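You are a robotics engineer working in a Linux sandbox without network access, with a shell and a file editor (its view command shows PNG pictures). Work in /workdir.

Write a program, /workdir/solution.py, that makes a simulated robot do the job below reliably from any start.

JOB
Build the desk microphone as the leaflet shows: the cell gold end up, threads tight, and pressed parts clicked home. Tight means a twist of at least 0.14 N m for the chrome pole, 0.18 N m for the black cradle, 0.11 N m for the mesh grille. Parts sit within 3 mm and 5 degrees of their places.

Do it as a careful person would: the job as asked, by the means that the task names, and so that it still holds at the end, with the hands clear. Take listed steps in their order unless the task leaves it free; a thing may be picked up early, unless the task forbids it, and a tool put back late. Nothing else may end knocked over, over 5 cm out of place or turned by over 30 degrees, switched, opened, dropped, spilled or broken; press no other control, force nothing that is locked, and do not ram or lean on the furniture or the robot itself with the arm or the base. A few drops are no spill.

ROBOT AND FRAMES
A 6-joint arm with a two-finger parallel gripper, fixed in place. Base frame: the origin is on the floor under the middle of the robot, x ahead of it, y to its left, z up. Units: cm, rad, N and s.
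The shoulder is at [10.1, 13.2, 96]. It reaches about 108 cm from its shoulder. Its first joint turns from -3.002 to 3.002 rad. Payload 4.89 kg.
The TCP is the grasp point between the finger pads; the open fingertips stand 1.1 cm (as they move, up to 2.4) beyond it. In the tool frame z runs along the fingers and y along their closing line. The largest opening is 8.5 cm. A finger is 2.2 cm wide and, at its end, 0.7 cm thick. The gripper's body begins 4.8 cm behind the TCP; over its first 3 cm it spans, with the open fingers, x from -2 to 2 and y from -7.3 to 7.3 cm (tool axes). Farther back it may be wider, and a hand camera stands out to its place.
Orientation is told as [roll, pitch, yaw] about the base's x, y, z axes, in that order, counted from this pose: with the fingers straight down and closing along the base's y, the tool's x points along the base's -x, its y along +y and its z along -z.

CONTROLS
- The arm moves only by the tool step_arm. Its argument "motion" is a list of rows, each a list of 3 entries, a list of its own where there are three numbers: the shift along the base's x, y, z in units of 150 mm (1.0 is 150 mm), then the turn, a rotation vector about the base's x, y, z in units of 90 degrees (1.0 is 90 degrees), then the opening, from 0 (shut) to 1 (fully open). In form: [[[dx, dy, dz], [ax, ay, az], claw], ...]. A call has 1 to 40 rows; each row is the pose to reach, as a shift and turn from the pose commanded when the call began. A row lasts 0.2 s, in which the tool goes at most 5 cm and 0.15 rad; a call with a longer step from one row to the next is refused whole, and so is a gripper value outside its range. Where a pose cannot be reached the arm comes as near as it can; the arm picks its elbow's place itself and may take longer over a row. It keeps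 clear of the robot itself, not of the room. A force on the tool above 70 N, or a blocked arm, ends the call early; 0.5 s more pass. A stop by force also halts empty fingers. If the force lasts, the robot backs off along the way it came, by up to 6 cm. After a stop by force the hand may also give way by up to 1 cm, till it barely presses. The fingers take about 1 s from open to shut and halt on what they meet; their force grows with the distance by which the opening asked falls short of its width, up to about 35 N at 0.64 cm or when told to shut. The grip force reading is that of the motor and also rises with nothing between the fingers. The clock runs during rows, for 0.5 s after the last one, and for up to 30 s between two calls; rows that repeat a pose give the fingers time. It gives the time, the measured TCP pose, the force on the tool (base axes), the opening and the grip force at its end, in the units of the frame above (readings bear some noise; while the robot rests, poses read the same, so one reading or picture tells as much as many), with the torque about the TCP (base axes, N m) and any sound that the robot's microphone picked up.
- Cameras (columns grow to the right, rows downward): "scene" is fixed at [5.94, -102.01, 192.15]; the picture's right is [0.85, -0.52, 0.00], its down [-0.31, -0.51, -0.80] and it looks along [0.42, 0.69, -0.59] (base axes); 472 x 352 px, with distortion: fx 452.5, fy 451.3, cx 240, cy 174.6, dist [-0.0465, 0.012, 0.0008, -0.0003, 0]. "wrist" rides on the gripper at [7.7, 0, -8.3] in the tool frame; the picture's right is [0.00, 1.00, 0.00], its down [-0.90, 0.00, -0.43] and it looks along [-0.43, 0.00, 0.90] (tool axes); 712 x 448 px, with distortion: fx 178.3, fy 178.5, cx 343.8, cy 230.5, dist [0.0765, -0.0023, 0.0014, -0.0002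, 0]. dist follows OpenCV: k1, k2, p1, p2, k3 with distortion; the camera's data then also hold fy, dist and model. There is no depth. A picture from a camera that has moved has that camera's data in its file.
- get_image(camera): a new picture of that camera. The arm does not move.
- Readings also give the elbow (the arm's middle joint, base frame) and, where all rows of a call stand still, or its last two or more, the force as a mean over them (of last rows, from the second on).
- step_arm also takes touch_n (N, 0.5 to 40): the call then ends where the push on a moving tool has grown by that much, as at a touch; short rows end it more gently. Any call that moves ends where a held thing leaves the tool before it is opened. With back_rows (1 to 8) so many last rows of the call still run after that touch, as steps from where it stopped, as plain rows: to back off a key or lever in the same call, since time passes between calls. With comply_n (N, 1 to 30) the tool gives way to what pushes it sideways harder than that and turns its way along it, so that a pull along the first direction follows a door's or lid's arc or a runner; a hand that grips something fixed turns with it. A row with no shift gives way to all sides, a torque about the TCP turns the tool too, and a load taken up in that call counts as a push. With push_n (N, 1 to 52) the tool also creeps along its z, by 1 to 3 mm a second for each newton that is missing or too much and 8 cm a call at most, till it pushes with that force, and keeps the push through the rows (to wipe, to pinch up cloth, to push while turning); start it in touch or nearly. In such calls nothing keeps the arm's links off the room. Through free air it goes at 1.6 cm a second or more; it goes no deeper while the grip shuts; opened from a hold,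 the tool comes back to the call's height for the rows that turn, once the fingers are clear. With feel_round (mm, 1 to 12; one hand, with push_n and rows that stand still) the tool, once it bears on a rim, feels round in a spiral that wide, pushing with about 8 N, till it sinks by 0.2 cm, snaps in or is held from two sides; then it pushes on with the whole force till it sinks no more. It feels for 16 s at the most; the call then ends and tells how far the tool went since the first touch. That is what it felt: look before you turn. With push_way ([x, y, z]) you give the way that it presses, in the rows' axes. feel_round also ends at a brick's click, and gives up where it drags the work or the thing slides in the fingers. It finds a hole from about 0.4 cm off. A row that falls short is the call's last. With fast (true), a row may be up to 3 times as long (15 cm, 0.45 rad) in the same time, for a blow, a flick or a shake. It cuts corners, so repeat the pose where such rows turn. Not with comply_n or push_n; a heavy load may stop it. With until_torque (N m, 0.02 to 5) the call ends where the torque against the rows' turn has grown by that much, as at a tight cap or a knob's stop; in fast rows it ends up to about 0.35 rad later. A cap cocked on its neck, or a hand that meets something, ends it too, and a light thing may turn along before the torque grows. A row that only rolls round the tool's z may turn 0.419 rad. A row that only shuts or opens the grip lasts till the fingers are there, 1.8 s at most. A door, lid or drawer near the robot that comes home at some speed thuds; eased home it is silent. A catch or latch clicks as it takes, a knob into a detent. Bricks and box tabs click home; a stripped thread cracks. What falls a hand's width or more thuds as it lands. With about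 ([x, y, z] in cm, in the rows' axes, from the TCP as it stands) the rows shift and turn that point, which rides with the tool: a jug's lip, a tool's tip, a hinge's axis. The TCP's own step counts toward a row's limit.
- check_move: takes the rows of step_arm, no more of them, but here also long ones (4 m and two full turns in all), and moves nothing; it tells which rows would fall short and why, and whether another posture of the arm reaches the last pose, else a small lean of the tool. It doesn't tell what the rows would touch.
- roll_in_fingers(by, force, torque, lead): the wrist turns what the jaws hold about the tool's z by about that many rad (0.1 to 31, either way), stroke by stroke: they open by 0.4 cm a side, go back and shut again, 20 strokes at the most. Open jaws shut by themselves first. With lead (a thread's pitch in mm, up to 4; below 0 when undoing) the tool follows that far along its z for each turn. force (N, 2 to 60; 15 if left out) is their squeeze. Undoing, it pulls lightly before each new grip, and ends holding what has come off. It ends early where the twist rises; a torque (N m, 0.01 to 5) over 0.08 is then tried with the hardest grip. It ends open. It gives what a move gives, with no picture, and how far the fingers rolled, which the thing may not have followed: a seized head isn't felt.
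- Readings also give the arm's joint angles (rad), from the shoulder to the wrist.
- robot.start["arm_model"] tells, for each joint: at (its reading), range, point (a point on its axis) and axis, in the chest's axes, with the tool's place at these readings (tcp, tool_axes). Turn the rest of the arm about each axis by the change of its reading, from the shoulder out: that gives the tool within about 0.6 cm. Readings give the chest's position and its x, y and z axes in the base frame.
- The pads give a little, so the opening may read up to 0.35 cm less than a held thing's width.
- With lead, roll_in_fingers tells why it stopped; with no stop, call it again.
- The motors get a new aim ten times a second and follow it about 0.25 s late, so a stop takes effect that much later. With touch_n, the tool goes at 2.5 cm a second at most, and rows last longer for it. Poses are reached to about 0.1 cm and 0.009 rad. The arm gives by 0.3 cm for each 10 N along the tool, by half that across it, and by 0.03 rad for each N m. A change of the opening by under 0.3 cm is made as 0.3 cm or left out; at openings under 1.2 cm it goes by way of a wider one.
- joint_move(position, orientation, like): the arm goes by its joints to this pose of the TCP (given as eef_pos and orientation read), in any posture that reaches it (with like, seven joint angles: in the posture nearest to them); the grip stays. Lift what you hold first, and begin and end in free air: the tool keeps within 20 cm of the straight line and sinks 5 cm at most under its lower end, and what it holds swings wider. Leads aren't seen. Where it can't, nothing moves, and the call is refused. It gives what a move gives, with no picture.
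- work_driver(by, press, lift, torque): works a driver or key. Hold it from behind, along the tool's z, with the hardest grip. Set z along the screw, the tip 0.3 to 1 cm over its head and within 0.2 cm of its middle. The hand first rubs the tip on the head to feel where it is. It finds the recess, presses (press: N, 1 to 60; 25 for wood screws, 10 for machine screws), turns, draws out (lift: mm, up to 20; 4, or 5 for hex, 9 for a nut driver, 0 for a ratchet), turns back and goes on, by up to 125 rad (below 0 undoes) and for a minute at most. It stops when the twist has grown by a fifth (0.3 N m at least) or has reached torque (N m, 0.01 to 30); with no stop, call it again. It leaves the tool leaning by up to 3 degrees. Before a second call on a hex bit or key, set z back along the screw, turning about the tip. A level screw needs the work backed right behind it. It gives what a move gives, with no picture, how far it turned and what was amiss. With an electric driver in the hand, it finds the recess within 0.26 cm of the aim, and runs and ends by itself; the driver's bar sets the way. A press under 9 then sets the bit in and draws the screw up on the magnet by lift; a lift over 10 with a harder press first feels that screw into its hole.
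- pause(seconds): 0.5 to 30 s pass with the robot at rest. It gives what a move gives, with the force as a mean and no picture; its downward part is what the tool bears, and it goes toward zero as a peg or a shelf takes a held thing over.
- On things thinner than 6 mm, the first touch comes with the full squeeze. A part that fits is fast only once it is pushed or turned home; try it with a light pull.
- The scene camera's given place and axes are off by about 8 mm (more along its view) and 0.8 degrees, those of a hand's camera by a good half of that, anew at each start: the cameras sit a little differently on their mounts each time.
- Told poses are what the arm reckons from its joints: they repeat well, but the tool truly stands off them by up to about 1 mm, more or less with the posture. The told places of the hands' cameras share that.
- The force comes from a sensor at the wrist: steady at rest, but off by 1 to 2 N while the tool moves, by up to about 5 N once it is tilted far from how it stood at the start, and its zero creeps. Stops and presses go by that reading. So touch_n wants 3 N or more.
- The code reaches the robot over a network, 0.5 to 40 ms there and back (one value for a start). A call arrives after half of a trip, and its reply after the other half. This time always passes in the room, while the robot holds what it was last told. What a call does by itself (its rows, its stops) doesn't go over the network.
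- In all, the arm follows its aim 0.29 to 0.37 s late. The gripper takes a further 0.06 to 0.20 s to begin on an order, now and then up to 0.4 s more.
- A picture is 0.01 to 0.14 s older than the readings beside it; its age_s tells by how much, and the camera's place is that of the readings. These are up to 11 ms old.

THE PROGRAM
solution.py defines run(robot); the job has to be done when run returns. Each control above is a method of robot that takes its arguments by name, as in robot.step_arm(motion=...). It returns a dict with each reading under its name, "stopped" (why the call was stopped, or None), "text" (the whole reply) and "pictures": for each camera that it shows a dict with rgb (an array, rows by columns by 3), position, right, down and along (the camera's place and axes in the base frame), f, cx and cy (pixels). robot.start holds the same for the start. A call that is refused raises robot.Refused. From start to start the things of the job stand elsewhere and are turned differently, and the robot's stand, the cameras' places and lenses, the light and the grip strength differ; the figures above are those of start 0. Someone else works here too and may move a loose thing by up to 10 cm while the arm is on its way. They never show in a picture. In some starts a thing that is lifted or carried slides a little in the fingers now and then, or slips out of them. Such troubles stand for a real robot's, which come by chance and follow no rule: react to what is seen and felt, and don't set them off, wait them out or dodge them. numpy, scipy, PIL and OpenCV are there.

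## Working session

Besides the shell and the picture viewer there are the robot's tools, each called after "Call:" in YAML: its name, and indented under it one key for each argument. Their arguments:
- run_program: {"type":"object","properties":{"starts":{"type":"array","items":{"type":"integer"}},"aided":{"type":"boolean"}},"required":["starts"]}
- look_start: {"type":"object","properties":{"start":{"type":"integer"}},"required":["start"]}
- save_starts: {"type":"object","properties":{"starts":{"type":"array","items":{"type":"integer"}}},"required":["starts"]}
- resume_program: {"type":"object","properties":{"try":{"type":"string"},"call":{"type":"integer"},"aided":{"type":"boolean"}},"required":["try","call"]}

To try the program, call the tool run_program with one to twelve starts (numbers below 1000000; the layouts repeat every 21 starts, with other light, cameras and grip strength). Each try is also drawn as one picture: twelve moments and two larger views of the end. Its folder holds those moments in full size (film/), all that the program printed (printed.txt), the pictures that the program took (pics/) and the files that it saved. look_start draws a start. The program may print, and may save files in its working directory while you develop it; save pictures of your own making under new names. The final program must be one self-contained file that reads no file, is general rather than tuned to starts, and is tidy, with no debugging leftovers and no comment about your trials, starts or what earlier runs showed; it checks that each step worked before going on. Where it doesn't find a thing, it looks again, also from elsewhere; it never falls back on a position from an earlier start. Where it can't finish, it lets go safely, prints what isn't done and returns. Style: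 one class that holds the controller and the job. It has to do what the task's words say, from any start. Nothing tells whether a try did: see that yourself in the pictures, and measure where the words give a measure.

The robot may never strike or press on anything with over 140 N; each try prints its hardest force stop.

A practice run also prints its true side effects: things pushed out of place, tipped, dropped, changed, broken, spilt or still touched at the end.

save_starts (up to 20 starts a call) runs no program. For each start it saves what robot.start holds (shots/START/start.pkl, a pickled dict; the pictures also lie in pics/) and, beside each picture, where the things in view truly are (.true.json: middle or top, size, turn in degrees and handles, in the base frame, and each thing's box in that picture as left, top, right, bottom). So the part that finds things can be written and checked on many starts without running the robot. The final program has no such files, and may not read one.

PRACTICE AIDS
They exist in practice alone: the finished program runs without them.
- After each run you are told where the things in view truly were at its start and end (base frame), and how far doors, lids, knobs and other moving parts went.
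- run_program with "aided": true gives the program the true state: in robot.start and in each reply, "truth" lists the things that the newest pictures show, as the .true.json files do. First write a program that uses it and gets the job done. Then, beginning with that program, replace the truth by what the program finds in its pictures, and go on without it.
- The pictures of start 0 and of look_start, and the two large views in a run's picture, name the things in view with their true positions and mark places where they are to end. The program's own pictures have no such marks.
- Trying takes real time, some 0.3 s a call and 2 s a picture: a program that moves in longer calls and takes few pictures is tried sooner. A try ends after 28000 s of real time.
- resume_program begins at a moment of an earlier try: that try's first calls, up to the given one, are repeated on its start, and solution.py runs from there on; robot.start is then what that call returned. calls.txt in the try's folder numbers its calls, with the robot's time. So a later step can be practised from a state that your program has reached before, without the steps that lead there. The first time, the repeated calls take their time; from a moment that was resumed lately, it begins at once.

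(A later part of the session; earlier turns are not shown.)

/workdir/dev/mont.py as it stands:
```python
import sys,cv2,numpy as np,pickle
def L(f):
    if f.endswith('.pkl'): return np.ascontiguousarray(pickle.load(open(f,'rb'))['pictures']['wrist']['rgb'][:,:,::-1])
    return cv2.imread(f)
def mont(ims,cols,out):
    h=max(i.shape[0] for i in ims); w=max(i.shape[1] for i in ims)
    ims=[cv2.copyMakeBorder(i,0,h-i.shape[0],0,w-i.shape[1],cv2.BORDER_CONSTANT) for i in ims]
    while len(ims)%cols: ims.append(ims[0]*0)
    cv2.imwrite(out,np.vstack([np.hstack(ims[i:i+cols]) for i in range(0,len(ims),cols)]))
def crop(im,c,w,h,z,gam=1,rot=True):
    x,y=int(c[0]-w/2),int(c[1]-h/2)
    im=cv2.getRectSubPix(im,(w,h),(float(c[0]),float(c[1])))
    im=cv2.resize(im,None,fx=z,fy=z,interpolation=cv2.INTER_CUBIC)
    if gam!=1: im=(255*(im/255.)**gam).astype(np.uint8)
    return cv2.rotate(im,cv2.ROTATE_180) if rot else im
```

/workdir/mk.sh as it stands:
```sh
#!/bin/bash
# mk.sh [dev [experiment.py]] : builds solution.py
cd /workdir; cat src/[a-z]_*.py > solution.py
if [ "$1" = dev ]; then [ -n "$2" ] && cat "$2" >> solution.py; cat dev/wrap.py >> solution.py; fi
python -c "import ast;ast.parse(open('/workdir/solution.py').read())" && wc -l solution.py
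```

```bash
cd /workdir && sed -n 351,700p src/f_job.py; cat dev/wrap.py dev/inject.py
```

```text
    def find_socket(self):
        """Finds which way the base is turned."""
        body, base = SHAPES['socket'], self.things['base']
        views, screens = self.study(base[:3, 3] + 2 * Z, 15), self.screens()
        if not views:
            raise Setback('there is no room to look at the base')

        def score(at):
            seen = [marks(view, body, at, screens, 200, self.rng) for view in views]
            colours, lines = np.sum([agreement(one, at, 1.5) for one in seen], 0)
            return colours / sum(one.area.sum() + 1 for one in seen) + 8 * lines / sum(one.span.sum() + 1 for one in seen)

        base = max(base @ spins(90), key=score)
        views += self.study(carry(base, SOCKET + 2.5 * Z[None])[0], 7)
        found = fit(views, body, base, on_top(0, .02), screens, 400)
        if not plain_to_see('base', found):
            raise Setback('the socket is not to be seen')
        self.put('base', found.at)
        self.leads.pop('base', None)

    # ------------------------------------------------------------ taking and setting down

    def approach(self, name, hold):
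        """Brings the open hand before a part."""
        self.travel(drawn_back(self.things[name] @ hold, lead(name, hold)), PARTS[name].width + GAPE)

    def close_on(self, name, hold):
        part, tool = PARTS[name], self.things[name] @ hold
        before = drawn_back(tool, lead(name, hold) - .5)
        self.settle(before)
        blocked = self.feel_towards(tool, .6) and length((tool - self.tool)[:3, 3]) > .35
        if not blocked:
            self.grip(0)
        if blocked or not -.7 < self.reply['opening'] - part.width < .25:
            self.grip(part.width + GAPE)
            self.glide(before)
            self.forget(name)
            raise Setback(f'the fingers have not got hold of the {name}')
        self.things[name] = shifted(self.things[name], (self.tool - tool)[:3, 3] @ tool[:3, 1] * tool[:3, 1])
        self.held, self.hold, self.gripped = name, np.linalg.inv(self.things[name]) @ self.tool, self.reply['opening']

    def let_go(self):
        name, self.held = self.held, None
        self.grip(PARTS[name].width + GAPE)
        self.glide(drawn_back(self.tool, lead(name, self.hold)))

    def take(self, name, holds):
        """Picks a part up with the last of the grasps; those before it only centre it."""
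        self.approach(name, holds[0])
        self.confirm(name)
        for hold, following in zip(holds, holds[1:]):
            self.close_on(name, hold)
            self.let_go()
            self.approach(name, following)
        self.close_on(name, holds[-1])
        self.glide(shifted(self.tool, LIFT * Z))

    def set_down(self, goal, height=LIFT):
        """Carries the held part over a goal, lowers it till it bears and lets go."""
        name, tool = self.held, goal @ self.hold
        self.travel(first_in_reach(shifted(tool, np.outer(np.arange(height, 1, -.5), Z))))
        self.feel_towards(shifted(tool, -Z), 2)
        if name == 'shield' and self.tool[2, 3] > tool[2, 3] + .5:
            self.feel_round()
        self.things[name], self.offered = goal, False
        self.let_go()

    def whim(self, count):
        """Random numbers that vary the plans, more so after each setback."""
        return .25 * self.setbacks * self.rng.random(count)

    def free_spots(self, name):
        """Spots for setting a part down, the roomiest and nearest first, with what each costs."""
        at, depth, width, _ = self.top
        spots = spots_on(at, depth - 5, width - 6, 2)
        spots = spots[length((spots - SHOULDER)[:, :2]) < 88]
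        gaps = distance(self.obstacles(name), spots[:, None] + np.outer([.5, 4, 9], Z)).min(1) - SHAPES[name].radius
        costs = .5 * np.maximum(6 - gaps, 0) + .03 * length(spots - self.things[name][:3, 3]) + 6 * self.peril(spots + 6 * Z)
        best = [k for k in np.argsort(costs) if gaps[k] > 1.5]
        return spots[best], costs[best]

    def plan_standing(self, name, solids):
        """A grasp and a goal that stand a part where it can be taken as its place on the base demands, or None."""
        at = self.things[name]
        if name == 'shield':
            goals = np.array([stand for stand in self.stands if self.plan_shield(stand)]).reshape(-1, 1, 4, 4)
            return plan_transfer(name, at, SHIELD_PITCHES, goals, np.zeros(len(goals)), solids, self.whim)
        spots, costs = self.free_spots(name)
        keep = list(islice((k for k, spot in enumerate(spots) if plan_centring(name, pose(spot), self.obstacles(name), .45) is not None), 20))
        return plan_transfer(name, at, (0, 12, 24, 35, 45, 55, 65, 80), pose(spots[keep])[:, None] @ spins(16), costs[keep], solids, self.whim)

    def plan_laying(self, name, solids):
        """A grasp and a goal that lay a part down so that it can be stood up next, or None."""
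        body, (spots, costs) = SHAPES[name], self.free_spots(name)
        goals, costs = (pose(spots[:120])[:, None] @ rests(name, 12)[1]).reshape(-1, 4, 4), np.repeat(costs[:120], 12)
        raising = grasp(name, 50 * DEGREE, np.mean(PARTS[name].stretch), -.5)
        keep = np.flatnonzero((room_to_handle(name, goals, raising, solids) > 1.3) & (gap(body, goals, solids) > 1.2)
                              & (self.peril(carry(goals, np.outer([0, body.height], Z))).max(1) < .3))[:80]
        return plan_transfer(name, self.things[name], (45, 60, 75, 83, 90, 97, 105, 120, 135, 150),
                             goals[keep, None] @ spins(2 if name == 'shield' else 48), costs[keep], solids, self.whim)

    def shift(self, name):
        """Stands a part up, or gets it a step nearer to that. After setbacks the fingers may brush what is next to it."""
        solids = shrunk(self.obstacles(name), np.clip(.15 * (self.setbacks - 1), 0, .45))
        plan = self.plan_standing(name, solids) or name != 'ring' and self.plan_laying(name, solids)
        if not plan:
            raise Setback(f'the {name} cannot be got at')
        self.take(name, [plan[0]])
        self.set_down(plan[1])

    def fetch(self, name):
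        """Takes a round part from above, centred, and gives its place on the base. It is first stood up where that is needed."""
        for _ in range(4):
            self.inspect(name)
            holds = plan_centring(name, self.things[name], self.obstacles(name))
            if holds is not None:
                self.take(name, holds)
                places = self.sweep(name, self.hold)
                nearest = np.argmin(length(rotation_between(self.things[name], self.things['base'] @ places)))
                return places[0 if PARTS[name].fixing == 'screw' else nearest]
            self.shift(name)
        raise Setback(f'the {name} cannot be stood up')

    def plan_shield(self, at):
        sockets = self.things['base'] @ seat('shield') @ spins(2)
        return plan_transfer('shield', at, SHIELD_PITCHES, sockets[None], np.zeros(1), self.obstacles('shield'), self.whim)

    def fetch_shield(self):
        """Takes the shield by its sleeve and gives its place on the base. If no grasp suits the socket, it is first stood in the block anew."""
        self.find_socket()
        for _ in range(4):
            if upright(self.things['shield']):
                self.things['shield'] = self.measure_shield(.3)
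                self.stands = self.stands or list(self.things['shield'] @ spins(8))
            else:
                self.inspect('shield')
            plan = self.plan_shield(self.things['shield'])
            if plan:
                self.take('shield', [plan[0]])
                return np.linalg.inv(self.things['base']) @ plan[1]
            self.shift('shield')
        raise Setback('the shield cannot be stood up')

    # ------------------------------------------------------------ fitting

    def rise(self):
        """How far the held part is above its seat, or if it has slid, how far it would be."""
        return (self.tool @ np.linalg.inv(self.hold))[2, 3] - TABLE - PARTS[self.held].seat

    def over_seat(self):
        """Whether the held part has been brought over its place."""
        off = self.tool @ np.linalg.inv(self.hold) - self.things['base'] @ seat(self.held)
        return bool(self.offered and length(off[:2, 3]) < 2)

    def overlap(self, name):
        """How far a part goes over or into what bears it."""
        return (SHAPES['socket'] if name == 'shield' else stack(self.built)).height - PARTS[name].seat

    def sweep(self, name, hold):
        """A part's places on the base over the longest clear turn of the hand that holds it, in the screwing sense."""
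        roll = joints_for(self.things['base'] @ seat(name) @ hold)[5]
        places = seat(name) @ pose(0 * Z, about(Z, roll - np.arange(-2.8, 2.81, .07)))
        clear = room(self.things['base'] @ places @ hold, PARTS[name].width + GAPE, self.obstacles(name, 'base', *self.built)) > .8
        places = max(np.split(places[clear], np.flatnonzero(np.diff(np.flatnonzero(clear)) > 1) + 1), key=len)
        if len(places) < (12 if PARTS[name].fixing == 'screw' else 1):
            raise Setback('there is no room round the base')
        return places

    def feel_round(self):
        self.move([self.tool], push_n=8, feel_round=4, push_way=DOWN)
        self.ease()

    def screw(self, name, angle):
        """Turns the part between the fingers on by up to an angle, and tells whether its thread has come to a stop."""
        return any(self.move(poses, 2, push_n=6, until_torque=PARTS[name].tight) for poses in self.rolled(angle, .07))

    def snug(self, name, zero):
        """Nudges the part on from its stop, and tells whether the twist on it shows it to be tight."""
        twists = []
        while len(twists) < 6 and max(twists, default=0) < PARTS[name].tight + .12:
            self.move([self.tool @ pose(0 * Z, about(Z, .04))])
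            twists.append(self.reply['wrist_torque'][2] - zero)
        return max(twists) > PARTS[name].tight + .03

    def engage(self, name, stroke):
        """Tells whether the held part, which bears on something, is in. Where its height leaves a doubt, it is tried."""
        part = PARTS[name]
        if part.fixing == 'screw':
            self.screw(name, stroke)
            self.ease()
        if self.rise() < part.loose + .17 and name != 'shield':
            return True
        if part.fixing == 'screw':
            fast = self.feel_towards(shifted(self.tool, .8 * Z), force=4.5)
            self.ease()
            return fast
        if part.fixing == 'press':
            self.press(27)
            return self.clicked
        return self.rise() < self.overlap(name) - .5

    def offer(self, name):
        """Fetches a part and leaves it in its place on the base, where it still has to be fixed."""
        place, over = self.fetch_shield() if name == 'shield' else self.fetch(name), self.overlap(name)
        seated, slack = self.things['base'] @ place @ self.hold, PARTS[name].stretch[1] - PARTS[name].tip
        stroke = .035 * len(self.sweep(name, self.hold)) if PARTS[name].fixing == 'screw' else 0
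        self.offered, self.clicked = True, False
        self.travel(first_in_reach(shifted(seated, np.outer(over + np.arange(slack + .7, .6, -.2), Z))))
        self.confirm('base')
        if not self.feel_towards(shifted(seated, (over + .6) * Z), .3):
            self.settle(shifted(seated, (over + .6) * Z))
            if not self.feel_towards(shifted(seated, -.7 * Z), over + 1.3):
                raise Setback(f'the {name} does not come to bear')
        if not self.engage(name, stroke):
            self.feel_round()
            if not self.engage(name, stroke):
                raise Setback(f'the {name} does not go in')
        self.things[name] = self.things['base'] @ place
        self.let_go()

    def tighten(self, name):
        """Screws a part home stroke by stroke."""
        part, hold = PARTS[name], grasp(name, 0, PARTS[name].tip + PARTS[name].loose / 2, 0)
        places = self.things['base'] @ self.sweep(name, hold)
        stroke, self.things[name] = .07 * (len(places) - 3), places[0]
        self.approach(name, hold)
        self.close_on(name, hold)
        self.held, first, zero = None, joints_for(self.tool)[5], self.reply['wrist_torque'][2]
        for _ in range(int(6 * 2 * np.pi / stroke) + 1):
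            tight = self.screw(name, stroke) and self.snug(name, zero)
            self.grip(part.width + GAPE)
            if tight:
                return self.glide(drawn_back(self.tool, lead(name, hold)))
            for poses in self.rolled(first - joints_for(self.tool)[5], .35):
                self.move(poses, 2)
            self.settle(places[0] @ hold)
            zero = self.reply['wrist_torque'][2]
            self.grip(0)
        raise Setback(f'the {name} does not get tight')

    def gauge(self, name, force=0):
        """Feels with the fingertips how far a part's top is above where it belongs, after a push if a force is given."""
        part, base = PARTS[name], self.things['base']
        height = part.seat + SHAPES[name].height + fingertip(part.probe)
        tools = pose(base[:3, 3] + height * Z, hand_axes(0)) @ spins(24)
        tool = tools[np.argmax(np.minimum(room(tools, OPEN, self.obstacles(name, 'base', *self.built)), 2)
                               - .1 * abs(joints_for(tools)[:, 5] - joints_for(self.tool)[5]))]
        above = first_in_reach(shifted(tool, np.outer(np.arange(min(self.overlap(name), 2.5) + .8, .5, -.2), Z)))
        self.travel(above)
        self.grip(part.probe)
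        touched = self.feel_towards(shifted(tool, -.6 * Z), 2)
        if touched and force and self.tool[2, 3] - tool[2, 3] < part.loose + .25:
            self.press(force)
        rise = self.tool[2, 3] - tool[2, 3] if touched else -np.inf
        self.glide(above)
        return rise

    def fix(self, name):
        """Tightens or presses a part that has been offered, and makes sure that it is home."""
        part = PARTS[name]
        self.things[name] = self.things['base'] @ seat(name)
        self.examine(name)
        rise = self.gauge(name, 36 * (part.fixing == 'press' and not self.clicked))
        if rise < -.45:
            self.offered = False
            self.forget(name)
            raise Setback(f'the {name} is not on the base')
        if rise > part.loose + .25:
            self.things[name] = shifted(self.things['base'] @ seat(name), rise * Z)
            self.shift(name)
            raise Setback(f'the {name} was not in its place')
        if part.fixing == 'screw':
            self.tighten(name)
            self.examine(name)
            rise = self.gauge(name)
        if abs(rise) > .25 + .2 * (part.fixing == 'lay') or part.fixing == 'press' and not self.clicked:
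            raise Setback(f'the {name} is not home')

    def back_off(self):
        """Puts back what is held, or lets go of it where it is fast, and opens the hand."""
        name = self.held
        if name:
            at, on_base = self.tool @ np.linalg.inv(self.hold), self.over_seat()
            lift = self.overlap(name) + SLIDE + 1 - self.rise() if on_base else LIFT
            if self.feel_towards(first_in_reach(shifted(self.tool, np.outer(np.linspace(max(lift, .5), .5, 12), Z))), .3, 5) and on_base:
                self.things[name] = at
                self.let_go()
            else:
                self.set_down(self.things[name], LIFT + SLIDE)
        elif self.opening < self.reply['opening'] - .3:
            self.grip(min(self.reply['opening'] + GAPE, OPEN))

    def assemble(self, name):
        if self.setbacks or not self.built:
            self.back_off()
            self.survey(name)
            if name == 'shield' or not self.offered:
                self.examine(name)
            if 'base' in self.leads:
                self.find_socket()
        if name == 'shield':
            if not self.clicked:
                self.offer(name)
            self.measure_shield(.1)
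        else:
            if not self.offered:
                self.offer(name)
            self.fix(name)
        self.built.append(name)
        self.put('base', self.things['base'])

    def retire(self):
        """Puts down what is held and takes the hand away from the work."""
        for _ in range(3):
            try:
                self.back_off()
                bearing = heading(self.tool[:3, 3] - SHOULDER)
                return self.travel(pose(SHOULDER + about(Z, bearing) @ [55, 0, 22], hand_axes(bearing)))
            except Setback as setback:
                print(f'while retiring: {setback}')

    def build(self):
        for name in PARTS:
            self.offered, self.clicked, self.setbacks, self.vacant = False, False, 0, []
            while name not in self.built and self.setbacks < ATTEMPTS:
                try:
                    self.assemble(name)
                except Setback as setback:
                    self.setbacks += 1
                    print(f'{name}: {setback}')
            if name not in self.built:
                break
        self.retire()
        missing = [name for name in PARTS if name not in self.built]
        print(f'Not done: {", ".join(missing)}.' if missing else 'The microphone is built.')


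def run(robot):
    MicrophoneBuilder(robot).build()


# ================= DEV WRAPPER =================
import pickle as _pk, sys as _sys, time as _tm, traceback as _tb
_LOG=[]; _B=[None]
def _where():
    f=_sys._getframe(2); out=[]
    while f:
        if f.f_locals.get('self') is _B[0] and f.f_code.co_name not in('move','follow','<genexpr>','<listcomp>','<lambda>','build'):
            n=f.f_locals.get('name'); out.append(f.f_code.co_name+('(%s)'%n if f.f_code.co_name=='assemble' else ''))
        f=f.f_back
    return out[::-1]
def _state():
    b=_B[0]; return dict(things=dict(b.things),held=b.held,hold=b.hold,built=list(b.built),mount=b.mount,cpu=_tm.process_time(),wall=_tm.time()) if b and hasattr(b,'held') else {}
class _Rec:
    def __init__(s,r): s.r=r; s.start=r.start; s.Refused=r.Refused; _LOG.append(('start',{},r.start,[],{}))
    def __getattr__(s,n):
        f=getattr(s.r,n)
        def g(**kw):
            w=_where(); st=_state(); o=f(**kw); _LOG.append((n,kw,o,w,st)); return o
        return g
_fit=fit
def fit(views,body,at,*a,**k):
    r=_fit(views,body,at,*a,**k); c=_sys._getframe(1).f_code.co_name
    if c not in('search','<genexpr>','calibrated'):
        _LOG.append(('fit',dict(name=next((n for n,b in SHAPES.items() if b is body),'stack'),guess=at,views=len(views)),vars(r),_where(),_state()))
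    return r
_SB=Setback.__init__
def _sb(self,*a): _SB(self,*a); _LOG.append(('setback',{},dict(text=str(a)),_where(),_state()))
Setback.__init__=_sb
_init=MicrophoneBuilder.__init__
def _i(self,r): _B[0]=self; _init(self,r)
MicrophoneBuilder.__init__=_i
_run=run
def run(robot):
    t=_tm.time()
    try: (globals().get('EXPERIMENT') or _run)(_Rec(robot))
    except Exception: print(''.join(_tb.format_exc().splitlines(True)[-7:]))
    finally:
        _pk.dump(_LOG,open('log.pkl','wb')); print('calls',sum(l[0]=='step_arm' for l in _LOG),'pics',sum(l[0]=='get_image' for l in _LOG),'cpu %.0f wall %.0f'%(_tm.process_time(),_tm.time()-t))


# ===== practice only: lets go of carried parts now and then to exercise the recovery =====
_P={'pole':.3,'ring':.3,'cradle':.3,'barrel':.3,'cell':.3,'capsule':.3,'grille':.3,'shield':1}
class _Inj:
    def __init__(s,r):
        s.r=r; s.start=r.start; s.Refused=r.Refused
        s.rng=np.random.default_rng(int(r.start['pictures']['wrist']['rgb'].sum())); s.left={n:(s.rng.integers(2,26 if n=='shield' else 34) if s.rng.random()<p else 1e9) for n,p in _P.items()}
    def __getattr__(s,n): return getattr(s.r,n)
    def step_arm(s,motion,**kw):
        b=_B[0]; n=b.held
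        if n and not kw and len(motion)>1:
            s.left[n]-=len(motion)-3
            if s.left[n]<0:
                k=max(1,len(motion)-3+s.left[n]); s.left[n]=1e9
                s.r.step_arm(motion=motion[:k]); w=(PARTS[n].width+.8)/OPEN
                s.r.step_arm(motion=[[[0,0,0],[0,0,0],w]]); s.r.step_arm(motion=[[[0,0,0],[0,0,0],w]]*2)
                o=s.r.step_arm(motion=[[[0,0,0],[0,0,0],0]]); o['stopped']='the held thing left the tool'; o['text']+=' left the tool (injected)'
                return o
        return s.r.step_arm(motion=motion,**kw)
def EXPERIMENT(robot): _run(_Inj(robot))
```

```bash
cd /workdir && ./mk.sh && cd dev && cat mock.py | head -80; cat t39.py; cat sv1.py
```

```text
1563 solution.py
"""mock.py layouts seeds : kinematic run of the whole job on (perturbed) true layouts"""
import dv
from dv import *
W=poses()
def fake_fit(views,body,at,*a,**k): return SimpleNamespace(at=at,score=1,area=999,colour=2,lines=.5,quality=6)
dv.fit=fake_fit
class Mock(MicrophoneBuilder):
    carry=risk=0
    def put_tool(self,t):
        self.reply.update(eef_pos=t[:3,3].copy(),orientation=Rotation.from_matrix(t[:3,:3]@hand_axes(0).T).as_euler('xyz'))
    def move(self,poses,still=3,**o):
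        P=np.array([self.tool,*poses]); self.rows+=len(P)+still; self.calls+=1
        if leeway(joints_for(P)).min()<-.03: self.notes.append('RANGE %s %s'%(sys._getframe(2).f_code.co_name+'/'+sys._getframe(3).f_code.co_name,np.round(joints_for(P)[leeway(joints_for(P)).argmin()],2)))
        if self.held:
            c=carry(P@np.linalg.inv(self.hold),np.array([[0,0,SHAPES[self.held].height/2]])); self.carry+=len(P); self.risk+=self.peril(c).sum()
        self.put_tool(P[-1]); self.reply['opening']=max(self.opening,PARTS[self.name].width if sys._getframe(2).f_code.co_name in('close_on','tighten') or self.held else 0); return False
    def feel_towards(self,goal,slow=1.5,force=4):
        c=sys._getframe(1).f_code.co_name; up={'set_down':1,'gauge':.6,'offer':.7*(slow>1)}.get(c,0)
        self.move([shifted(goal,up*Z)]); return up>0
    def look(self,*a): return None
    def take_stock(self,*a): pass
    def make_out(self,name,views): return self.things[name]
    def engage(self,*a): self.clicked=True; return True
    def snug(self,*a): return True
    def screw(self,name,angle): self.notes+=['stroke %s %.1f'%(name,angle)]*(angle<3); return True
    def find_socket(self):
        base=self.things['base']; self.study(base[:3,3]+2*Z,15); self.study(carry(base,SOCKET+2.5*Z[None])[0],7)
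    def assemble(self,name): self.name=name; super().assemble(name)
    def set_down(self,goal,*a): self.notes+=['lay '+self.name]*(not upright(goal)); super().set_down(goal,*a)
def world(s,seed):
    rng=np.random.default_rng(seed*100+s); P,T=survey(s); A=dict(W[s]); top=table_frame(T)@pose((-10.7,-15,0))
    if seed:
        G=pose(A['base'][:3,3])@pose([*rng.uniform([-4,-5],[min(4,89.5-A['base'][0,3]),5]),0],about(Z,rng.uniform(-.06,.06)))@pose(-A['base'][:3,3])
        A={n:G@a for n,a in A.items()}; top=G@top; A['base']=A['base']@pose(0*Z,about(Z,rng.uniform(0,7)))
        for n in list(PARTS)[:-1]:
            for k in range(200):
                c=middle(SHAPES[n],A[n])*[1,1,0]; far=rng.random()<.15
                a=pose(c+about(Z,rng.uniform(0,7))@X*(rng.uniform(5,10) if far else rng.uniform(0,2)))@pose(0*Z,about(Z,rng.uniform(0,7)))@pose(-c)@A[n]
                S=[o for m,b in A.items() if m!=n for o in placed(SHAPES[m].bulk,b)]; pts=carry(a,SHAPES[n].faces[::9,:3])
                if distance(S,pts).min()>2 and distance([solid(top,18,50,67)],pts).max()<0: A[n]=a; break
    return A,top
def trial(s,seed):
    class R: start=dict(eef_pos=np.array([58.8,-2.5,111.6]),orientation=np.zeros(3),opening=8.5,contact_force=[0,0,0],wrist_torque=[0,0,0])
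    b=Mock(R); b.things,at=world(s,seed); b.notes=[]; b.rows=b.calls=0; depth,width=20.7,69; b.top=solid(at,depth,0,width)
    b.walls=[solid(at @ pose((depth + 20) * X), 20, 200, 200)] + [solid(at @ pose(side * (width + 19) * Y), 200, 200, 20) for side in (-1, 1)]
    dv.print=lambda t:b.notes.append(t) if 'is built' not in t else None
    t0=time.time(); b.build(); return b,time.time()-t0
if __name__=='__main__':
    for seed in eval(sys.argv[2]):
        for s in eval(sys.argv[1]):
            b,t=trial(s,seed); sys.stdout.write('%d/%d %.0fs rows %d carry %d peril %.2f %s\n'%(s,seed,t,b.rows,b.carry,b.risk/max(b.carry,1),'; '.join(dict.fromkeys(b.notes)))); sys.stdout.flush()
"""shield stage only, many socket directions"""
from mock import *
import mock
def one(s,seed,yaw):
    class R: start=dict(eef_pos=np.array([58.8,-2.5,111.6]),orientation=np.zeros(3),opening=8.5,contact_force=[0,0,0])
    b=Mock(R); b.things,at=world(s,seed); b.notes=[]; b.rows=b.calls=0; depth,width=20.7,69; b.top=solid(at,depth,0,width)
    b.walls=[solid(at @ pose((depth + 20) * X), 20, 200, 200)] + [solid(at @ pose(side * (width + 19) * Y), 200, 200, 20) for side in (-1, 1)]
    b.built=list(PARTS)[:-1]; B=b.things['base']; b.put('base',B if yaw is None else pose(B[:3,3],about(Z,yaw*DEGREE))); b.name='shield'
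    b.find_socket=lambda:None; b.look_down=lambda *a:[]
    try: b.offer('shield'); b.retire(); h=b.hold; return '%.0f'%(np.arccos(-h[2,2])/DEGREE*np.sign(-h[2,0] or 1))+'!'*len(b.notes)
    except Setback as e: return 'X' if 'got at' in str(e) else str(e)[:12].replace(' ','_')
if __name__=='__main__':
    for seed in eval(sys.argv[2]):
      for s in eval(sys.argv[1]):
        A=world(s,seed)[0]; t=time.time()
        sys.stdout.write('%d/%d gap %.0f yaw %.0f: %s  %.0fs\n'%(s,seed,carry(np.linalg.inv(A['leaflet']),A['base'][None,:3,3])[0,0],heading(A['base'][:3,0])/DEGREE,' '.join(one(s,seed,y) for y in eval(sys.argv[3])),time.time()-t)); sys.stdout.flush()
"""offline survey test: sv1.py starts"""
from show import *
class R: start={}
W=poses()
def run_views(s):
    if isinstance(s,str):
        log=load(s); V=views_of(log,'tour',np.eye(4))[:8]; T={}
        for v in V: T.update(v.truth)
        leaf=[l[4]['things']['leaflet'] for l in log if l[4] and 'leaflet' in l[4].get('things',{})][0]
        return V,T,leaf
    P,T=survey(s); d=table_frame(T)
    return [devview(p,r,np.zeros(6),d) for p,r in P],T,shifted(W[s]['leaflet'],[.7,-.5,0])
for s in eval(sys.argv[1]):
    V,T,leaf=run_views(s); t0=time.time()
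    b=MicrophoneBuilder(R); b.things['leaflet']=leaf; b.take_stock(V,[]); o=[]
    for n in ['base','block',*PARTS]:
        if n not in b.things: o.append(n+' MISSING'); continue
        e=10*length((middle(SHAPES[n],b.things[n])-T[n]['centre'])[:2]); f=b.refit(n,V,.1)
        tilt=np.degrees(np.arccos(np.clip(b.things[n][2,2],-1,1)))
        if e>2.5 or abs(tilt-T[n]['tilt'])>10: o.append('%s %.1f tilt %.0f (%.2f %.2f) at %s'%(n,e,tilt,f.colour,f.lines,np.round(carry(np.linalg.inv(b.things['leaflet']),b.things[n][None,:3,3])[0])))
    print(s,' '.join(o),[n for n in('fern','books','pen pot') if n not in b.things],'%.0fs'%(time.time()-t0),flush=True)
```

```bash
cd /workdir/dev && export OMP_NUM_THREADS=1; (timeout 560 python mock.py "range(0,21,2)" "[0]" > /tmp/m1.txt 2>&1 &) ; timeout 560 python mock.py "range(1,21,2)" "[0]" > /tmp/m2.txt 2>&1; sleep 15; cat /tmp/m1.txt /tmp/m2.txt
```

```text
0/0 48s rows 3676 carry 328 peril 0.14 lay barrel
2/0 64s rows 3917 carry 352 peril 0.15 lay barrel
4/0 35s rows 3238 carry 286 peril 0.18 
6/0 64s rows 3825 carry 359 peril 0.14 
8/0 44s rows 3569 carry 311 peril 0.14 
10/0 63s rows 3940 carry 375 peril 0.18 lay grille
12/0 56s rows 3952 carry 339 peril 0.16 lay barrel; lay grille
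14/0 61s rows 3867 carry 320 peril 0.15 lay grille
16/0 48s rows 3453 carry 319 peril 0.24 lay pole
18/0 39s rows 3616 carry 354 peril 0.28 lay pole; lay barrel
1/0 51s rows 3896 carry 392 peril 0.17 lay pole; lay barrel
3/0 43s rows 3874 carry 336 peril 0.15 lay barrel
5/0 67s rows 3942 carry 372 peril 0.21 lay grille
7/0 67s rows 3820 carry 359 peril 0.22 lay pole; lay barrel
9/0 50s rows 3792 carry 363 peril 0.21 lay barrel
11/0 69s rows 3971 carry 378 peril 0.17 lay pole; lay grille
13/0 53s rows 3866 carry 362 peril 0.12 lay pole; lay barrel
15/0 78s rows 4150 carry 375 peril 0.11 lay pole; lay grille
17/0 51s rows 3815 carry 398 peril 0.16 lay grille
```

```bash
cd /workdir && cat /tmp/m1.txt /tmp/m2.txt | tail -4; ./mk.sh dev; cd dev; export OMP_NUM_THREADS=1; (nohup python sv1.py "range(0,21,2)" > /tmp/s1.txt 2>&1 &) ; (nohup python sv1.py "range(1,21,2)" > /tmp/s2.txt 2>&1 &); sleep 1; cat dv.py | head -30
```

```text
11/0 69s rows 3971 carry 378 peril 0.17 lay pole; lay grille
13/0 53s rows 3866 carry 362 peril 0.12 lay pole; lay barrel
15/0 78s rows 4150 carry 375 peril 0.11 lay pole; lay grille
17/0 51s rows 3815 carry 398 peril 0.16 lay grille
1603 solution.py
"""dev helpers on top of the program's modules"""
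import sys,pickle,glob,time
sys.path.insert(0,'/workdir/dev')
from mont import mont,crop
for _f in sorted(glob.glob('/workdir/src/[a-z]_*.py')): exec(compile(open(_f).read(),_f,'exec'))
np.set_printoptions(precision=2,suppress=True,linewidth=190)
FIX=pickle.load(open('/workdir/data/fix.pkl','rb'))
NAMES={'round stand base':'base','chrome pole':'pole','red damping ring':'ring','black cradle':'cradle','green cell':'cell','gold topped capsule':'capsule','mesh grille':'grille','pop shield':'shield','oak parts block':'block','microphone barrel':'barrel','leaflet':'leaflet','fern':'fern','pen pot':'pens'}
def rawview(pic,fix):
    told=pose(pic['position'],np.stack([pic['right'],pic['down'],pic['along']],1))
    return SimpleNamespace(rgb=pic['rgb'],told=told,at=told@pose(fix[:3],turn(fix[3:6])),dist=[float(x) for x in pic['dist']],lens=[float(pic[k]) for k in('f','fy','cx','cy')])
def overlay(v,items,centre=None,half=6,size=340,gam=0.65):
    """items: (body,pose)"""
    b,at=items[0]; c=carry(at,np.array([[0,0,b.height/2]]))[0] if centre is None else np.array(centre,float)
    q=project(v,c); w=half*v.lens[0]/((c-v.at[:3,3])@v.at[:3,2]); z=size/(2*w)
    M=np.array([[z,0,size/2-z*q[0]],[0,z,size/2-z*q[1]]],float)
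    im=cv2.warpAffine(np.ascontiguousarray(v.rgb[:,:,::-1]),M,(size,size),flags=cv2.INTER_CUBIC); im=(255*(im/255.)**gam).astype(np.uint8)
    for b,at in items:
        P=carry(at,b.creases[outline(v,b,at),:3]); P=P[~hidden(v,P,placed(b.solids,at))]
        for a in project(v,P)*z+M[:,2]:
            if np.abs(a).max()<5000: cv2.circle(im,(int(a[0]*8),int(a[1]*8)),7,(0,255,0),-1,cv2.LINE_AA,3)
    return im
def survey(s):
    log=pickle.load(open(f'/workdir/data/survey{s}.pkl','rb')); P=[]; T={}
    for n,kw,o in log:
        for t in o.get('truth',[]):
            if t['name'] in NAMES: T[NAMES[t['name']]]=t
        if 'eef_pos' in o: last=o
        if n=='get_image': P.append((o['pictures']['wrist'],last))
    return P,T
```

Call:
run_program:
  starts: [96,97,98,99,100,101,102,103,104,105,106,107]
  aided: true

```text
start 96: the program ran to its end; ended at 1791 s after 639 calls; force stops 0; side effects: none; picture: runs/033_start96/film.png
truly, at the start (base frame, cm): round stand base middle [78.8, 9.8, 81.7], turned -77.0 degrees; red damping ring middle [72.7, 31.0, 80.4], turned -56.0 degrees; green cell middle [75.2, -7.4, 82.5], turned 120.0 degrees; chrome pole middle [85.3, -7.8, 81.1], turned 79.0 degrees; black cradle middle [73.2, 44.1, 82.1], turned -47.0 degrees; microphone barrel middle [81.2, 35.3, 81.9], turned -154.0 degrees; gold topped capsule middle [70.5, 22.4, 81.5], turned -177.0 degrees; mesh grille middle [80.4, 25.7, 82.1], turned 91.0 degrees; pop shield middle [74.0, -23.0, 92.1], turned 0.0 degrees; oak parts block middle [74.0, -17.8, 81.1], turned -90.0 degrees
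truly, at the end (base frame, cm): round stand base middle [78.9, 9.6, 81.7], turned -77.0 degrees; red damping ring middle [79.0, 9.6, 88.7], turned -59.0 degrees; chrome pole middle [78.9, 9.6, 86.2], turned 78.0 degrees; black cradle middle [78.9, 9.6, 91.2], turned 68.0 degrees; microphone barrel middle [78.9, 9.6, 95.2], turned -173.0 degrees; mesh grille middle [78.9, 9.6, 100.6], turned 23.0 degrees; pop shield middle [80.2, 4.3, 93.1], turned 104.0 degrees; oak parts block middle [74.0, -17.8, 81.1], turned -90.0 degrees
truly, parts that move: top sideboard drawer slides from 0 (shut) to 308 (open) mm: 0 at the start, 0 to 0 on the way, 0 at the end; left sideboard door turns from 0 (shut) to 108 (open) degrees: 0 at the start, 0 to 0 on the way, 0 at the end
The microphone is built.
calls 539 pics 100 cpu 182 wall 1454

start 97: the program ran to its end; ended at 1873 s after 664 calls; force stops 0; side effects: none; picture: runs/033_start97/film.png
truly, at the start (base frame, cm): round stand base middle [80.4, 16.5, 81.7], turned -91.0 degrees; red damping ring middle [88.3, -7.1, 80.4], turned 33.0 degrees; green cell middle [83.4, -2.8, 82.5], turned 77.0 degrees; chrome pole middle [82.5, 6.6, 81.1], turned 3.0 degrees; black cradle middle [72.6, 38.6, 82.1], turned -101.0 degrees; microphone barrel middle [82.7, 44.5, 81.9], turned -123.0 degrees; gold topped capsule middle [74.1, 48.2, 81.5], turned 19.0 degrees; mesh grille middle [80.0, 35.0, 82.6], turned -94.0 degrees; pop shield middle [73.9, -9.2, 92.1], turned -17.0 degrees; oak parts block middle [75.4, -4.2, 81.1], turned -107.0 degrees; pencil middle [97.3, -3.4, 88.9], turned -29.0 degrees; pen middle [97.6, -6.5, 87.5], turned 29.0 degrees
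truly, at the end (base frame, cm): round stand base middle [80.6, 16.4, 81.7], turned -92.0 degrees; red damping ring middle [80.6, 16.5, 88.7], turned -10.0 degrees; chrome pole middle [80.6, 16.4, 86.2], turned 29.0 degrees; black cradle middle [80.6, 16.4, 91.2], turned 9.0 degrees; microphone barrel middle [80.6, 16.4, 95.2], turned -127.0 degrees; mesh grille middle [80.6, 16.4, 100.6], turned 47.0 degrees; pop shield middle [80.4, 10.9, 93.1], turned -91.0 degrees; oak parts block middle [75.4, -4.2, 81.1], turned -107.0 degrees
truly, parts that move: top sideboard drawer slides from 0 (shut) to 308 (open) mm: 0 at the start, 0 to 0 on the way, 0 at the end; left sideboard door turns from 0 (shut) to 108 (open) degrees: 0 at the start, 0 to 0 on the way, 0 at the end
The microphone is built.
calls 560 pics 104 cpu 203 wall 1584

start 98: the program ran to its end; ended at 245 s after 81 calls; force stops 0; side effects: mk shield is still touched; picture: runs/033_start98/film.png
truly, at the start (base frame, cm): round stand base middle [83.0, 7.4, 81.7], turned -94.0 degrees; red damping ring middle [90.7, -6.8, 80.5], turned 75.0 degrees; green cell middle [81.9, -5.9, 82.5], turned 68.0 degrees; chrome pole middle [84.0, -5.8, 81.1], turned -24.0 degrees; black cradle middle [85.0, 32.8, 82.1], turned -153.0 degrees; microphone barrel middle [79.9, 41.8, 81.9], turned -28.0 degrees; gold topped capsule middle [82.3, 25.4, 81.5], turned -152.0 degrees; mesh grille middle [89.6, 22.1, 82.1], turned -91.0 degrees; pop shield middle [78.7, -22.7, 92.1], turned -7.0 degrees
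truly, at the end (base frame, cm): round stand base middle [83.0, 7.4, 81.7], turned -94.0 degrees; red damping ring middle [90.7, -6.8, 80.5], turned 75.0 degrees; green cell middle [81.9, -5.9, 82.5], turned 68.0 degrees; chrome pole middle [89.5, -15.1, 83.9], turned -68.0 degrees; black cradle middle [85.0, 32.8, 82.1], turned -153.0 degrees; microphone barrel middle [79.9, 41.8, 81.9], turned -28.0 degrees; gold topped capsule middle [82.3, 25.4, 81.5], turned -152.0 degrees; mesh grille middle [89.6, 22.1, 82.1], turned -91.0 degrees; pop shield middle [78.7, -22.7, 92.1], turned -7.0 degrees; oak parts block middle [79.3, -17.6, 81.1], turned -97.0 degrees; pen middle [102.6, -16.5, 87.5], turned 29.0 degrees; pencil middle [102.3, -13.4, 88.9], turned -29.0 degrees; pen pot middle [105.0, -15.0, 84.9], turned -90.0 degrees; marker pen middle [105.3, -13.3, 87.1], turned 17.0 degrees; pen middle [104.9, -17.8, 87.5], turned 91.0 degrees; pen middle [107.5, -13.6, 87.5], turned -152.0 degrees
truly, parts that move: top sideboard drawer slides from 0 (shut) to 308 (open) mm: 0 at the start, 0 to 0 on the way, 0 at the end
pole: the arm has met something
pole: the arm has met something
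pole: there is no clear way
pole: there is no clear way
pole: there is no clear way
pole: there is no clear way
pole: there is no clear way
pole: there is no clear way
while retiring: there is no clear way
while retiring: there is no clear way
while retiring: there is no clear way
Not done: pole, ring, cradle, barrel, cell, capsule, grille, shield.
calls 56 pics 25 cpu 148 wall 687

start 99: the program ran to its end; ended at 2005 s after 704 calls; force stops 0; side effects: none; picture: runs/033_start99/film.png
truly, at the start (base frame, cm): round stand base middle [80.9, 6.4, 81.7], turned -90.0 degrees; red damping ring middle [83.0, -8.3, 80.4], turned 162.0 degrees; green cell middle [92.3, -19.0, 82.5], turned -164.0 degrees; chrome pole middle [87.9, -19.8, 81.1], turned 82.0 degrees; black cradle middle [79.0, 25.9, 82.1], turned -102.0 degrees; microphone barrel middle [80.9, 35.3, 81.9], turned 72.0 degrees; gold topped capsule middle [74.1, 17.3, 81.5], turned -45.0 degrees; mesh grille middle [82.7, 18.3, 82.1], turned 25.0 degrees; pop shield middle [74.1, -16.8, 92.1], turned 6.0 degrees
truly, at the end (base frame, cm): round stand base middle [81.0, 6.4, 81.7], turned -90.0 degrees; red damping ring middle [81.1, 6.5, 88.7], turned 155.0 degrees; chrome pole middle [81.0, 6.4, 86.2], turned 89.0 degrees; black cradle middle [81.0, 6.4, 91.2], turned -11.0 degrees; microphone barrel middle [81.0, 6.4, 95.2], turned 157.0 degrees; mesh grille middle [81.0, 6.4, 100.6], turned -47.0 degrees; pop shield middle [81.0, 0.9, 93.1], turned 91.0 degrees; oak parts block middle [73.6, -11.7, 81.1], turned -84.0 degrees
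truly, parts that move: top sideboard drawer slides from 0 (shut) to 308 (open) mm: 0 at the start, 0 to 0 on the way, 0 at the end; left sideboard door turns from 0 (shut) to 108 (open) degrees: 0 at the start, 0 to 0 on the way, 0 at the end
The microphone is built.
calls 592 pics 112 cpu 246 wall 1610

start 100: the program ran to its end; ended at 1745 s after 643 calls; force stops 0; side effects: none; picture: runs/033_start100/film.png
truly, at the start (base frame, cm): round stand base middle [89.0, 5.5, 81.7], turned -100.0 degrees; red damping ring middle [91.4, -26.0, 80.4], turned -103.0 degrees; green cell middle [80.4, -7.5, 82.5], turned 6.0 degrees; chrome pole middle [91.0, -13.7, 81.1], turned -74.0 degrees; black cradle middle [82.0, 19.7, 82.1], turned -103.0 degrees; microphone barrel middle [93.1, 25.0, 84.3], turned -65.0 degrees; gold topped capsule middle [87.0, 30.4, 81.5], turned -51.0 degrees; mesh grille middle [91.1, 18.5, 82.6], turned -95.0 degrees; pop shield middle [83.6, -26.1, 92.1], turned -4.0 degrees
truly, at the end (base frame, cm): round stand base middle [89.2, 5.5, 81.7], turned -100.0 degrees; red damping ring middle [89.2, 5.5, 88.7], turned -104.0 degrees; chrome pole middle [89.2, 5.5, 86.2], turned -91.0 degrees; black cradle middle [89.2, 5.5, 91.2], turned 21.0 degrees; microphone barrel middle [89.2, 5.5, 95.2], turned -96.0 degrees; mesh grille middle [89.2, 5.5, 100.6], turned 51.0 degrees; pop shield middle [88.2, 0.1, 93.1], turned 80.0 degrees
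truly, parts that move: top sideboard drawer slides from 0 (shut) to 308 (open) mm: 0 at the start, 0 to 0 on the way, 0 at the end; left sideboard door turns from 0 (shut) to 108 (open) degrees: 0 at the start, 0 to 0 on the way, 0 at the end
The microphone is built.
calls 543 pics 100 cpu 194 wall 1492

start 101: the program ran to its end; ended at 1796 s after 671 calls; force stops 0; side effects: none; picture: runs/033_start101/film.png
truly, at the start (base frame, cm): round stand base middle [47.6, 63.9, 81.7], turned -54.0 degrees; red damping ring middle [55.6, 46.9, 80.4], turned -125.0 degrees; green cell middle [72.8, 54.1, 82.5], turned 90.0 degrees; chrome pole middle [60.9, 37.2, 81.1], turned -91.0 degrees; black cradle middle [40.2, 75.3, 82.1], turned -28.0 degrees; microphone barrel middle [34.6, 83.4, 81.9], turned 9.0 degrees; gold topped capsule middle [28.4, 73.2, 81.5], turned 14.0 degrees; mesh grille middle [23.6, 82.7, 82.1], turned 87.0 degrees; pop shield middle [69.4, 46.7, 92.1], turned 61.0 degrees
truly, at the end (base frame, cm): round stand base middle [47.6, 63.9, 81.7], turned -55.0 degrees; red damping ring middle [47.6, 64.0, 88.7], turned -128.0 degrees; chrome pole middle [47.6, 63.9, 86.2], turned -31.0 degrees; black cradle middle [47.6, 63.9, 91.2], turned 100.0 degrees; microphone barrel middle [47.6, 63.9, 95.2], turned -66.0 degrees; mesh grille middle [47.6, 63.9, 100.6], turned 3.0 degrees; pop shield middle [50.7, 59.4, 93.1], turned 125.0 degrees
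truly, parts that move: top sideboard drawer slides from 0 (shut) to 308 (open) mm: 0 at the start, 0 to 0 on the way, 0 at the end; left sideboard door turns from 0 (shut) to 108 (open) degrees: 0 at the start, 0 to 0 on the way, 0 at the end
The microphone is built.
calls 567 pics 104 cpu 204 wall 1561

start 102: the program ran to its end; ended at 1790 s after 687 calls; force stops 0; side effects: none; picture: runs/033_start102/film.png
truly, at the start (base frame, cm): round stand base middle [89.0, 12.6, 81.7], turned -154.0 degrees; red damping ring middle [82.5, 0.0, 80.4], turned 7.0 degrees; green cell middle [94.6, -10.9, 82.5], turned -169.0 degrees; chrome pole middle [95.0, -2.4, 81.1], turned -106.0 degrees; black cradle middle [84.0, 26.4, 82.1], turned -179.0 degrees; microphone barrel middle [84.2, 43.0, 81.9], turned -114.0 degrees; gold topped capsule middle [83.2, 34.4, 81.5], turned 139.0 degrees; mesh grille middle [93.5, 27.8, 82.6], turned -87.0 degrees; pop shield middle [87.8, -13.7, 92.1], turned 0.0 degrees
truly, at the end (base frame, cm): round stand base middle [89.0, 12.6, 81.7], turned -154.0 degrees; red damping ring middle [89.0, 12.5, 88.7], turned 1.0 degrees; chrome pole middle [89.0, 12.6, 86.2], turned -66.0 degrees; black cradle middle [89.0, 12.6, 91.2], turned -92.0 degrees; microphone barrel middle [89.0, 12.6, 95.2], turned -130.0 degrees; mesh grille middle [89.0, 12.6, 100.6], turned 65.0 degrees; pop shield middle [84.1, 10.2, 93.1], turned 25.0 degrees
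truly, parts that move: top sideboard drawer slides from 0 (shut) to 308 (open) mm: 0 at the start, 0 to 0 on the way, 0 at the end; left sideboard door turns from 0 (shut) to 108 (open) degrees: 0 at the start, 0 to 0 on the way, 0 at the end
The microphone is built.
calls 576 pics 111 cpu 192 wall 1539

start 103: the program ran to its end; ended at 1849 s after 673 calls; force stops 0; side effects: none; picture: runs/033_start103/film.png
truly, at the start (base frame, cm): round stand base middle [89.6, 11.0, 81.7], turned -79.0 degrees; red damping ring middle [95.3, -7.2, 80.4], turned -36.0 degrees; green cell middle [94.6, -15.5, 82.5], turned -96.0 degrees; chrome pole middle [87.7, -2.8, 81.1], turned -35.0 degrees; black cradle middle [83.5, 25.8, 82.1], turned -111.0 degrees; microphone barrel middle [82.9, 42.2, 81.9], turned -123.0 degrees; gold topped capsule middle [88.9, 35.1, 81.5], turned 168.0 degrees; mesh grille middle [92.2, 28.8, 82.1], turned 15.0 degrees; pop shield middle [88.6, -19.1, 92.1], turned 9.0 degrees
truly, at the end (base frame, cm): round stand base middle [89.8, 11.1, 81.7], turned -79.0 degrees; red damping ring middle [89.8, 11.1, 88.7], turned -37.0 degrees; chrome pole middle [89.8, 11.1, 86.2], turned 57.0 degrees; black cradle middle [89.8, 11.1, 91.2], turned 27.0 degrees; microphone barrel middle [89.8, 11.1, 95.2], turned -167.0 degrees; mesh grille middle [89.8, 11.1, 100.6], turned -81.0 degrees; pop shield middle [90.8, 5.7, 93.1], turned 100.0 degrees
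truly, parts that move: top sideboard drawer slides from 0 (shut) to 308 (open) mm: 0 at the start, 0 to 0 on the way, 0 at the end; left sideboard door turns from 0 (shut) to 108 (open) degrees: 0 at the start, 0 to 0 on the way, 0 at the end
The microphone is built.
calls 565 pics 108 cpu 200 wall 1579

start 104: the program ran to its end; ended at 1903 s after 704 calls; force stops 0; side effects: none; picture: runs/033_start104/film.png
truly, at the start (base frame, cm): round stand base middle [80.2, 16.9, 81.7], turned -87.0 degrees; red damping ring middle [87.5, -10.2, 80.4], turned -136.0 degrees; green cell middle [74.3, -12.2, 82.5], turned -90.0 degrees; chrome pole middle [77.5, -20.1, 81.1], turned 176.0 degrees; black cradle middle [76.4, 28.5, 82.1], turned -85.0 degrees; microphone barrel middle [76.1, 37.9, 81.9], turned 80.0 degrees; gold topped capsule middle [72.0, 48.2, 81.5], turned 22.0 degrees; mesh grille middle [83.5, 30.0, 82.1], turned 35.0 degrees; pop shield middle [78.7, -5.9, 92.1], turned 1.0 degrees; oak parts block middle [78.6, -0.7, 81.1], turned -89.0 degrees
truly, at the end (base frame, cm): round stand base middle [80.2, 16.9, 81.7], turned -87.0 degrees; red damping ring middle [80.2, 16.9, 88.7], turned -144.0 degrees; chrome pole middle [80.2, 16.9, 86.2], turned 71.0 degrees; black cradle middle [80.2, 16.9, 91.2], turned 6.0 degrees; microphone barrel middle [80.2, 16.9, 95.2], turned -179.0 degrees; mesh grille middle [80.2, 16.9, 100.6], turned 19.0 degrees; pop shield middle [80.5, 11.4, 93.1], turned 94.0 degrees; oak parts block middle [78.6, -0.7, 81.1], turned -89.0 degrees
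truly, parts that move: top sideboard drawer slides from 0 (shut) to 308 (open) mm: 0 at the start, 0 to 0 on the way, 0 at the end; left sideboard door turns from 0 (shut) to 108 (open) degrees: 0 at the start, 0 to 0 on the way, 0 at the end
The microphone is built.
calls 596 pics 108 cpu 237 wall 1620

start 105: the program ran to its end; ended at 1777 s after 642 calls; force stops 0; side effects: none; picture: runs/033_start105/film.png
truly, at the start (base frame, cm): round stand base middle [78.6, 12.9, 81.7], turned -103.0 degrees; red damping ring middle [70.6, -0.2, 80.4], turned 167.0 degrees; green cell middle [84.7, -0.9, 82.5], turned -77.0 degrees; chrome pole middle [89.2, -16.2, 81.1], turned 122.0 degrees; black cradle middle [81.7, 26.4, 82.1], turned 34.0 degrees; microphone barrel middle [85.1, 41.7, 81.9], turned -100.0 degrees; gold topped capsule middle [73.6, 25.4, 81.5], turned 141.0 degrees; mesh grille middle [74.4, 49.1, 82.1], turned 155.0 degrees; pop shield middle [76.3, -9.8, 92.1], turned 1.0 degrees
truly, at the end (base frame, cm): round stand base middle [78.6, 12.9, 81.7], turned -103.0 degrees; red damping ring middle [78.6, 12.9, 88.7], turned 159.0 degrees; chrome pole middle [78.6, 12.9, 86.2], turned 91.0 degrees; black cradle middle [78.6, 12.9, 91.2], turned 171.0 degrees; microphone barrel middle [78.6, 12.9, 95.2], turned -155.0 degrees; mesh grille middle [78.6, 12.9, 100.6], turned 26.0 degrees; pop shield middle [77.4, 7.5, 93.1], turned 78.0 degrees; oak parts block middle [76.3, -4.6, 81.1], turned -89.0 degrees
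truly, parts that move: top sideboard drawer slides from 0 (shut) to 308 (open) mm: 0 at the start, 0 to 0 on the way, 0 at the end; left sideboard door turns from 0 (shut) to 108 (open) degrees: 0 at the start, 0 to 0 on the way, 0 at the end
The microphone is built.
calls 542 pics 100 cpu 192 wall 1538

start 106: the program ran to its end; ended at 1844 s after 676 calls; force stops 0; side effects: none; picture: runs/033_start106/film.png
truly, at the start (base frame, cm): round stand base middle [82.6, 10.0, 81.7], turned 174.0 degrees; red damping ring middle [80.4, -2.0, 80.4], turned 127.0 degrees; green cell middle [78.6, -23.9, 82.5], turned 30.0 degrees; chrome pole middle [92.0, -15.5, 81.1], turned -163.0 degrees; black cradle middle [88.0, 22.3, 82.1], turned -11.0 degrees; microphone barrel middle [85.9, 32.0, 81.9], turned -139.0 degrees; gold topped capsule middle [79.0, 21.7, 81.5], turned -94.0 degrees; mesh grille middle [79.2, 40.2, 82.1], turned -128.0 degrees; pop shield middle [82.8, -18.7, 92.1], turned 0.0 degrees
truly, at the end (base frame, cm): round stand base middle [82.5, 10.1, 81.7], turned 173.0 degrees; red damping ring middle [82.5, 10.1, 88.7], turned 122.0 degrees; chrome pole middle [82.5, 10.1, 86.2], turned -73.0 degrees; black cradle middle [82.5, 10.1, 91.2], turned 116.0 degrees; microphone barrel middle [82.5, 10.1, 95.2], turned -79.0 degrees; mesh grille middle [82.5, 10.1, 100.6], turned -103.0 degrees; pop shield middle [77.0, 10.7, 93.1], turned -7.0 degrees
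truly, parts that move: top sideboard drawer slides from 0 (shut) to 308 (open) mm: 0 at the start, 0 to 0 on the way, 0 at the end; left sideboard door turns from 0 (shut) to 108 (open) degrees: 0 at the start, 0 to 0 on the way, 0 at the end
The microphone is built.
calls 568 pics 108 cpu 207 wall 1576

start 107: the program ran to its end; ended at 2031 s after 760 calls; force stops 0; side effects: none; picture: runs/033_start107/film.png
truly, at the start (base frame, cm): round stand base middle [79.8, 6.3, 81.7], turned -87.0 degrees; red damping ring middle [91.4, -16.1, 80.4], turned 16.0 degrees; green cell middle [70.0, -18.6, 82.5], turned -65.0 degrees; chrome pole middle [91.0, -27.1, 81.1], turned -110.0 degrees; black cradle middle [84.1, 29.0, 82.1], turned 128.0 degrees; microphone barrel middle [74.7, 32.4, 81.9], turned 179.0 degrees; gold topped capsule middle [73.2, 24.1, 81.5], turned -44.0 degrees; mesh grille middle [84.0, 18.9, 82.1], turned -109.0 degrees; pop shield middle [76.6, -22.6, 92.1], turned 0.0 degrees
truly, at the end (base frame, cm): round stand base middle [79.6, 6.1, 81.7], turned -89.0 degrees; red damping ring middle [79.5, 6.1, 88.7], turned 5.0 degrees; chrome pole middle [79.6, 6.1, 86.2], turned -129.0 degrees; black cradle middle [79.6, 6.1, 91.2], turned -125.0 degrees; microphone barrel middle [79.6, 6.1, 95.2], turned -72.0 degrees; mesh grille middle [79.6, 6.1, 100.6], turned -72.0 degrees; pop shield middle [79.6, 0.6, 93.1], turned 95.0 degrees; oak parts block middle [76.5, -17.4, 81.1], turned -90.0 degrees
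truly, parts that move: top sideboard drawer slides from 0 (shut) to 308 (open) mm: 0 at the start, 0 to 0 on the way, 0 at the end; left sideboard door turns from 0 (shut) to 108 (open) degrees: 0 at the start, 0 to 0 on the way, 0 at the end
cell: the cell has slipped
The microphone is built.
calls 633 pics 126 cpu 254 wall 1679
```

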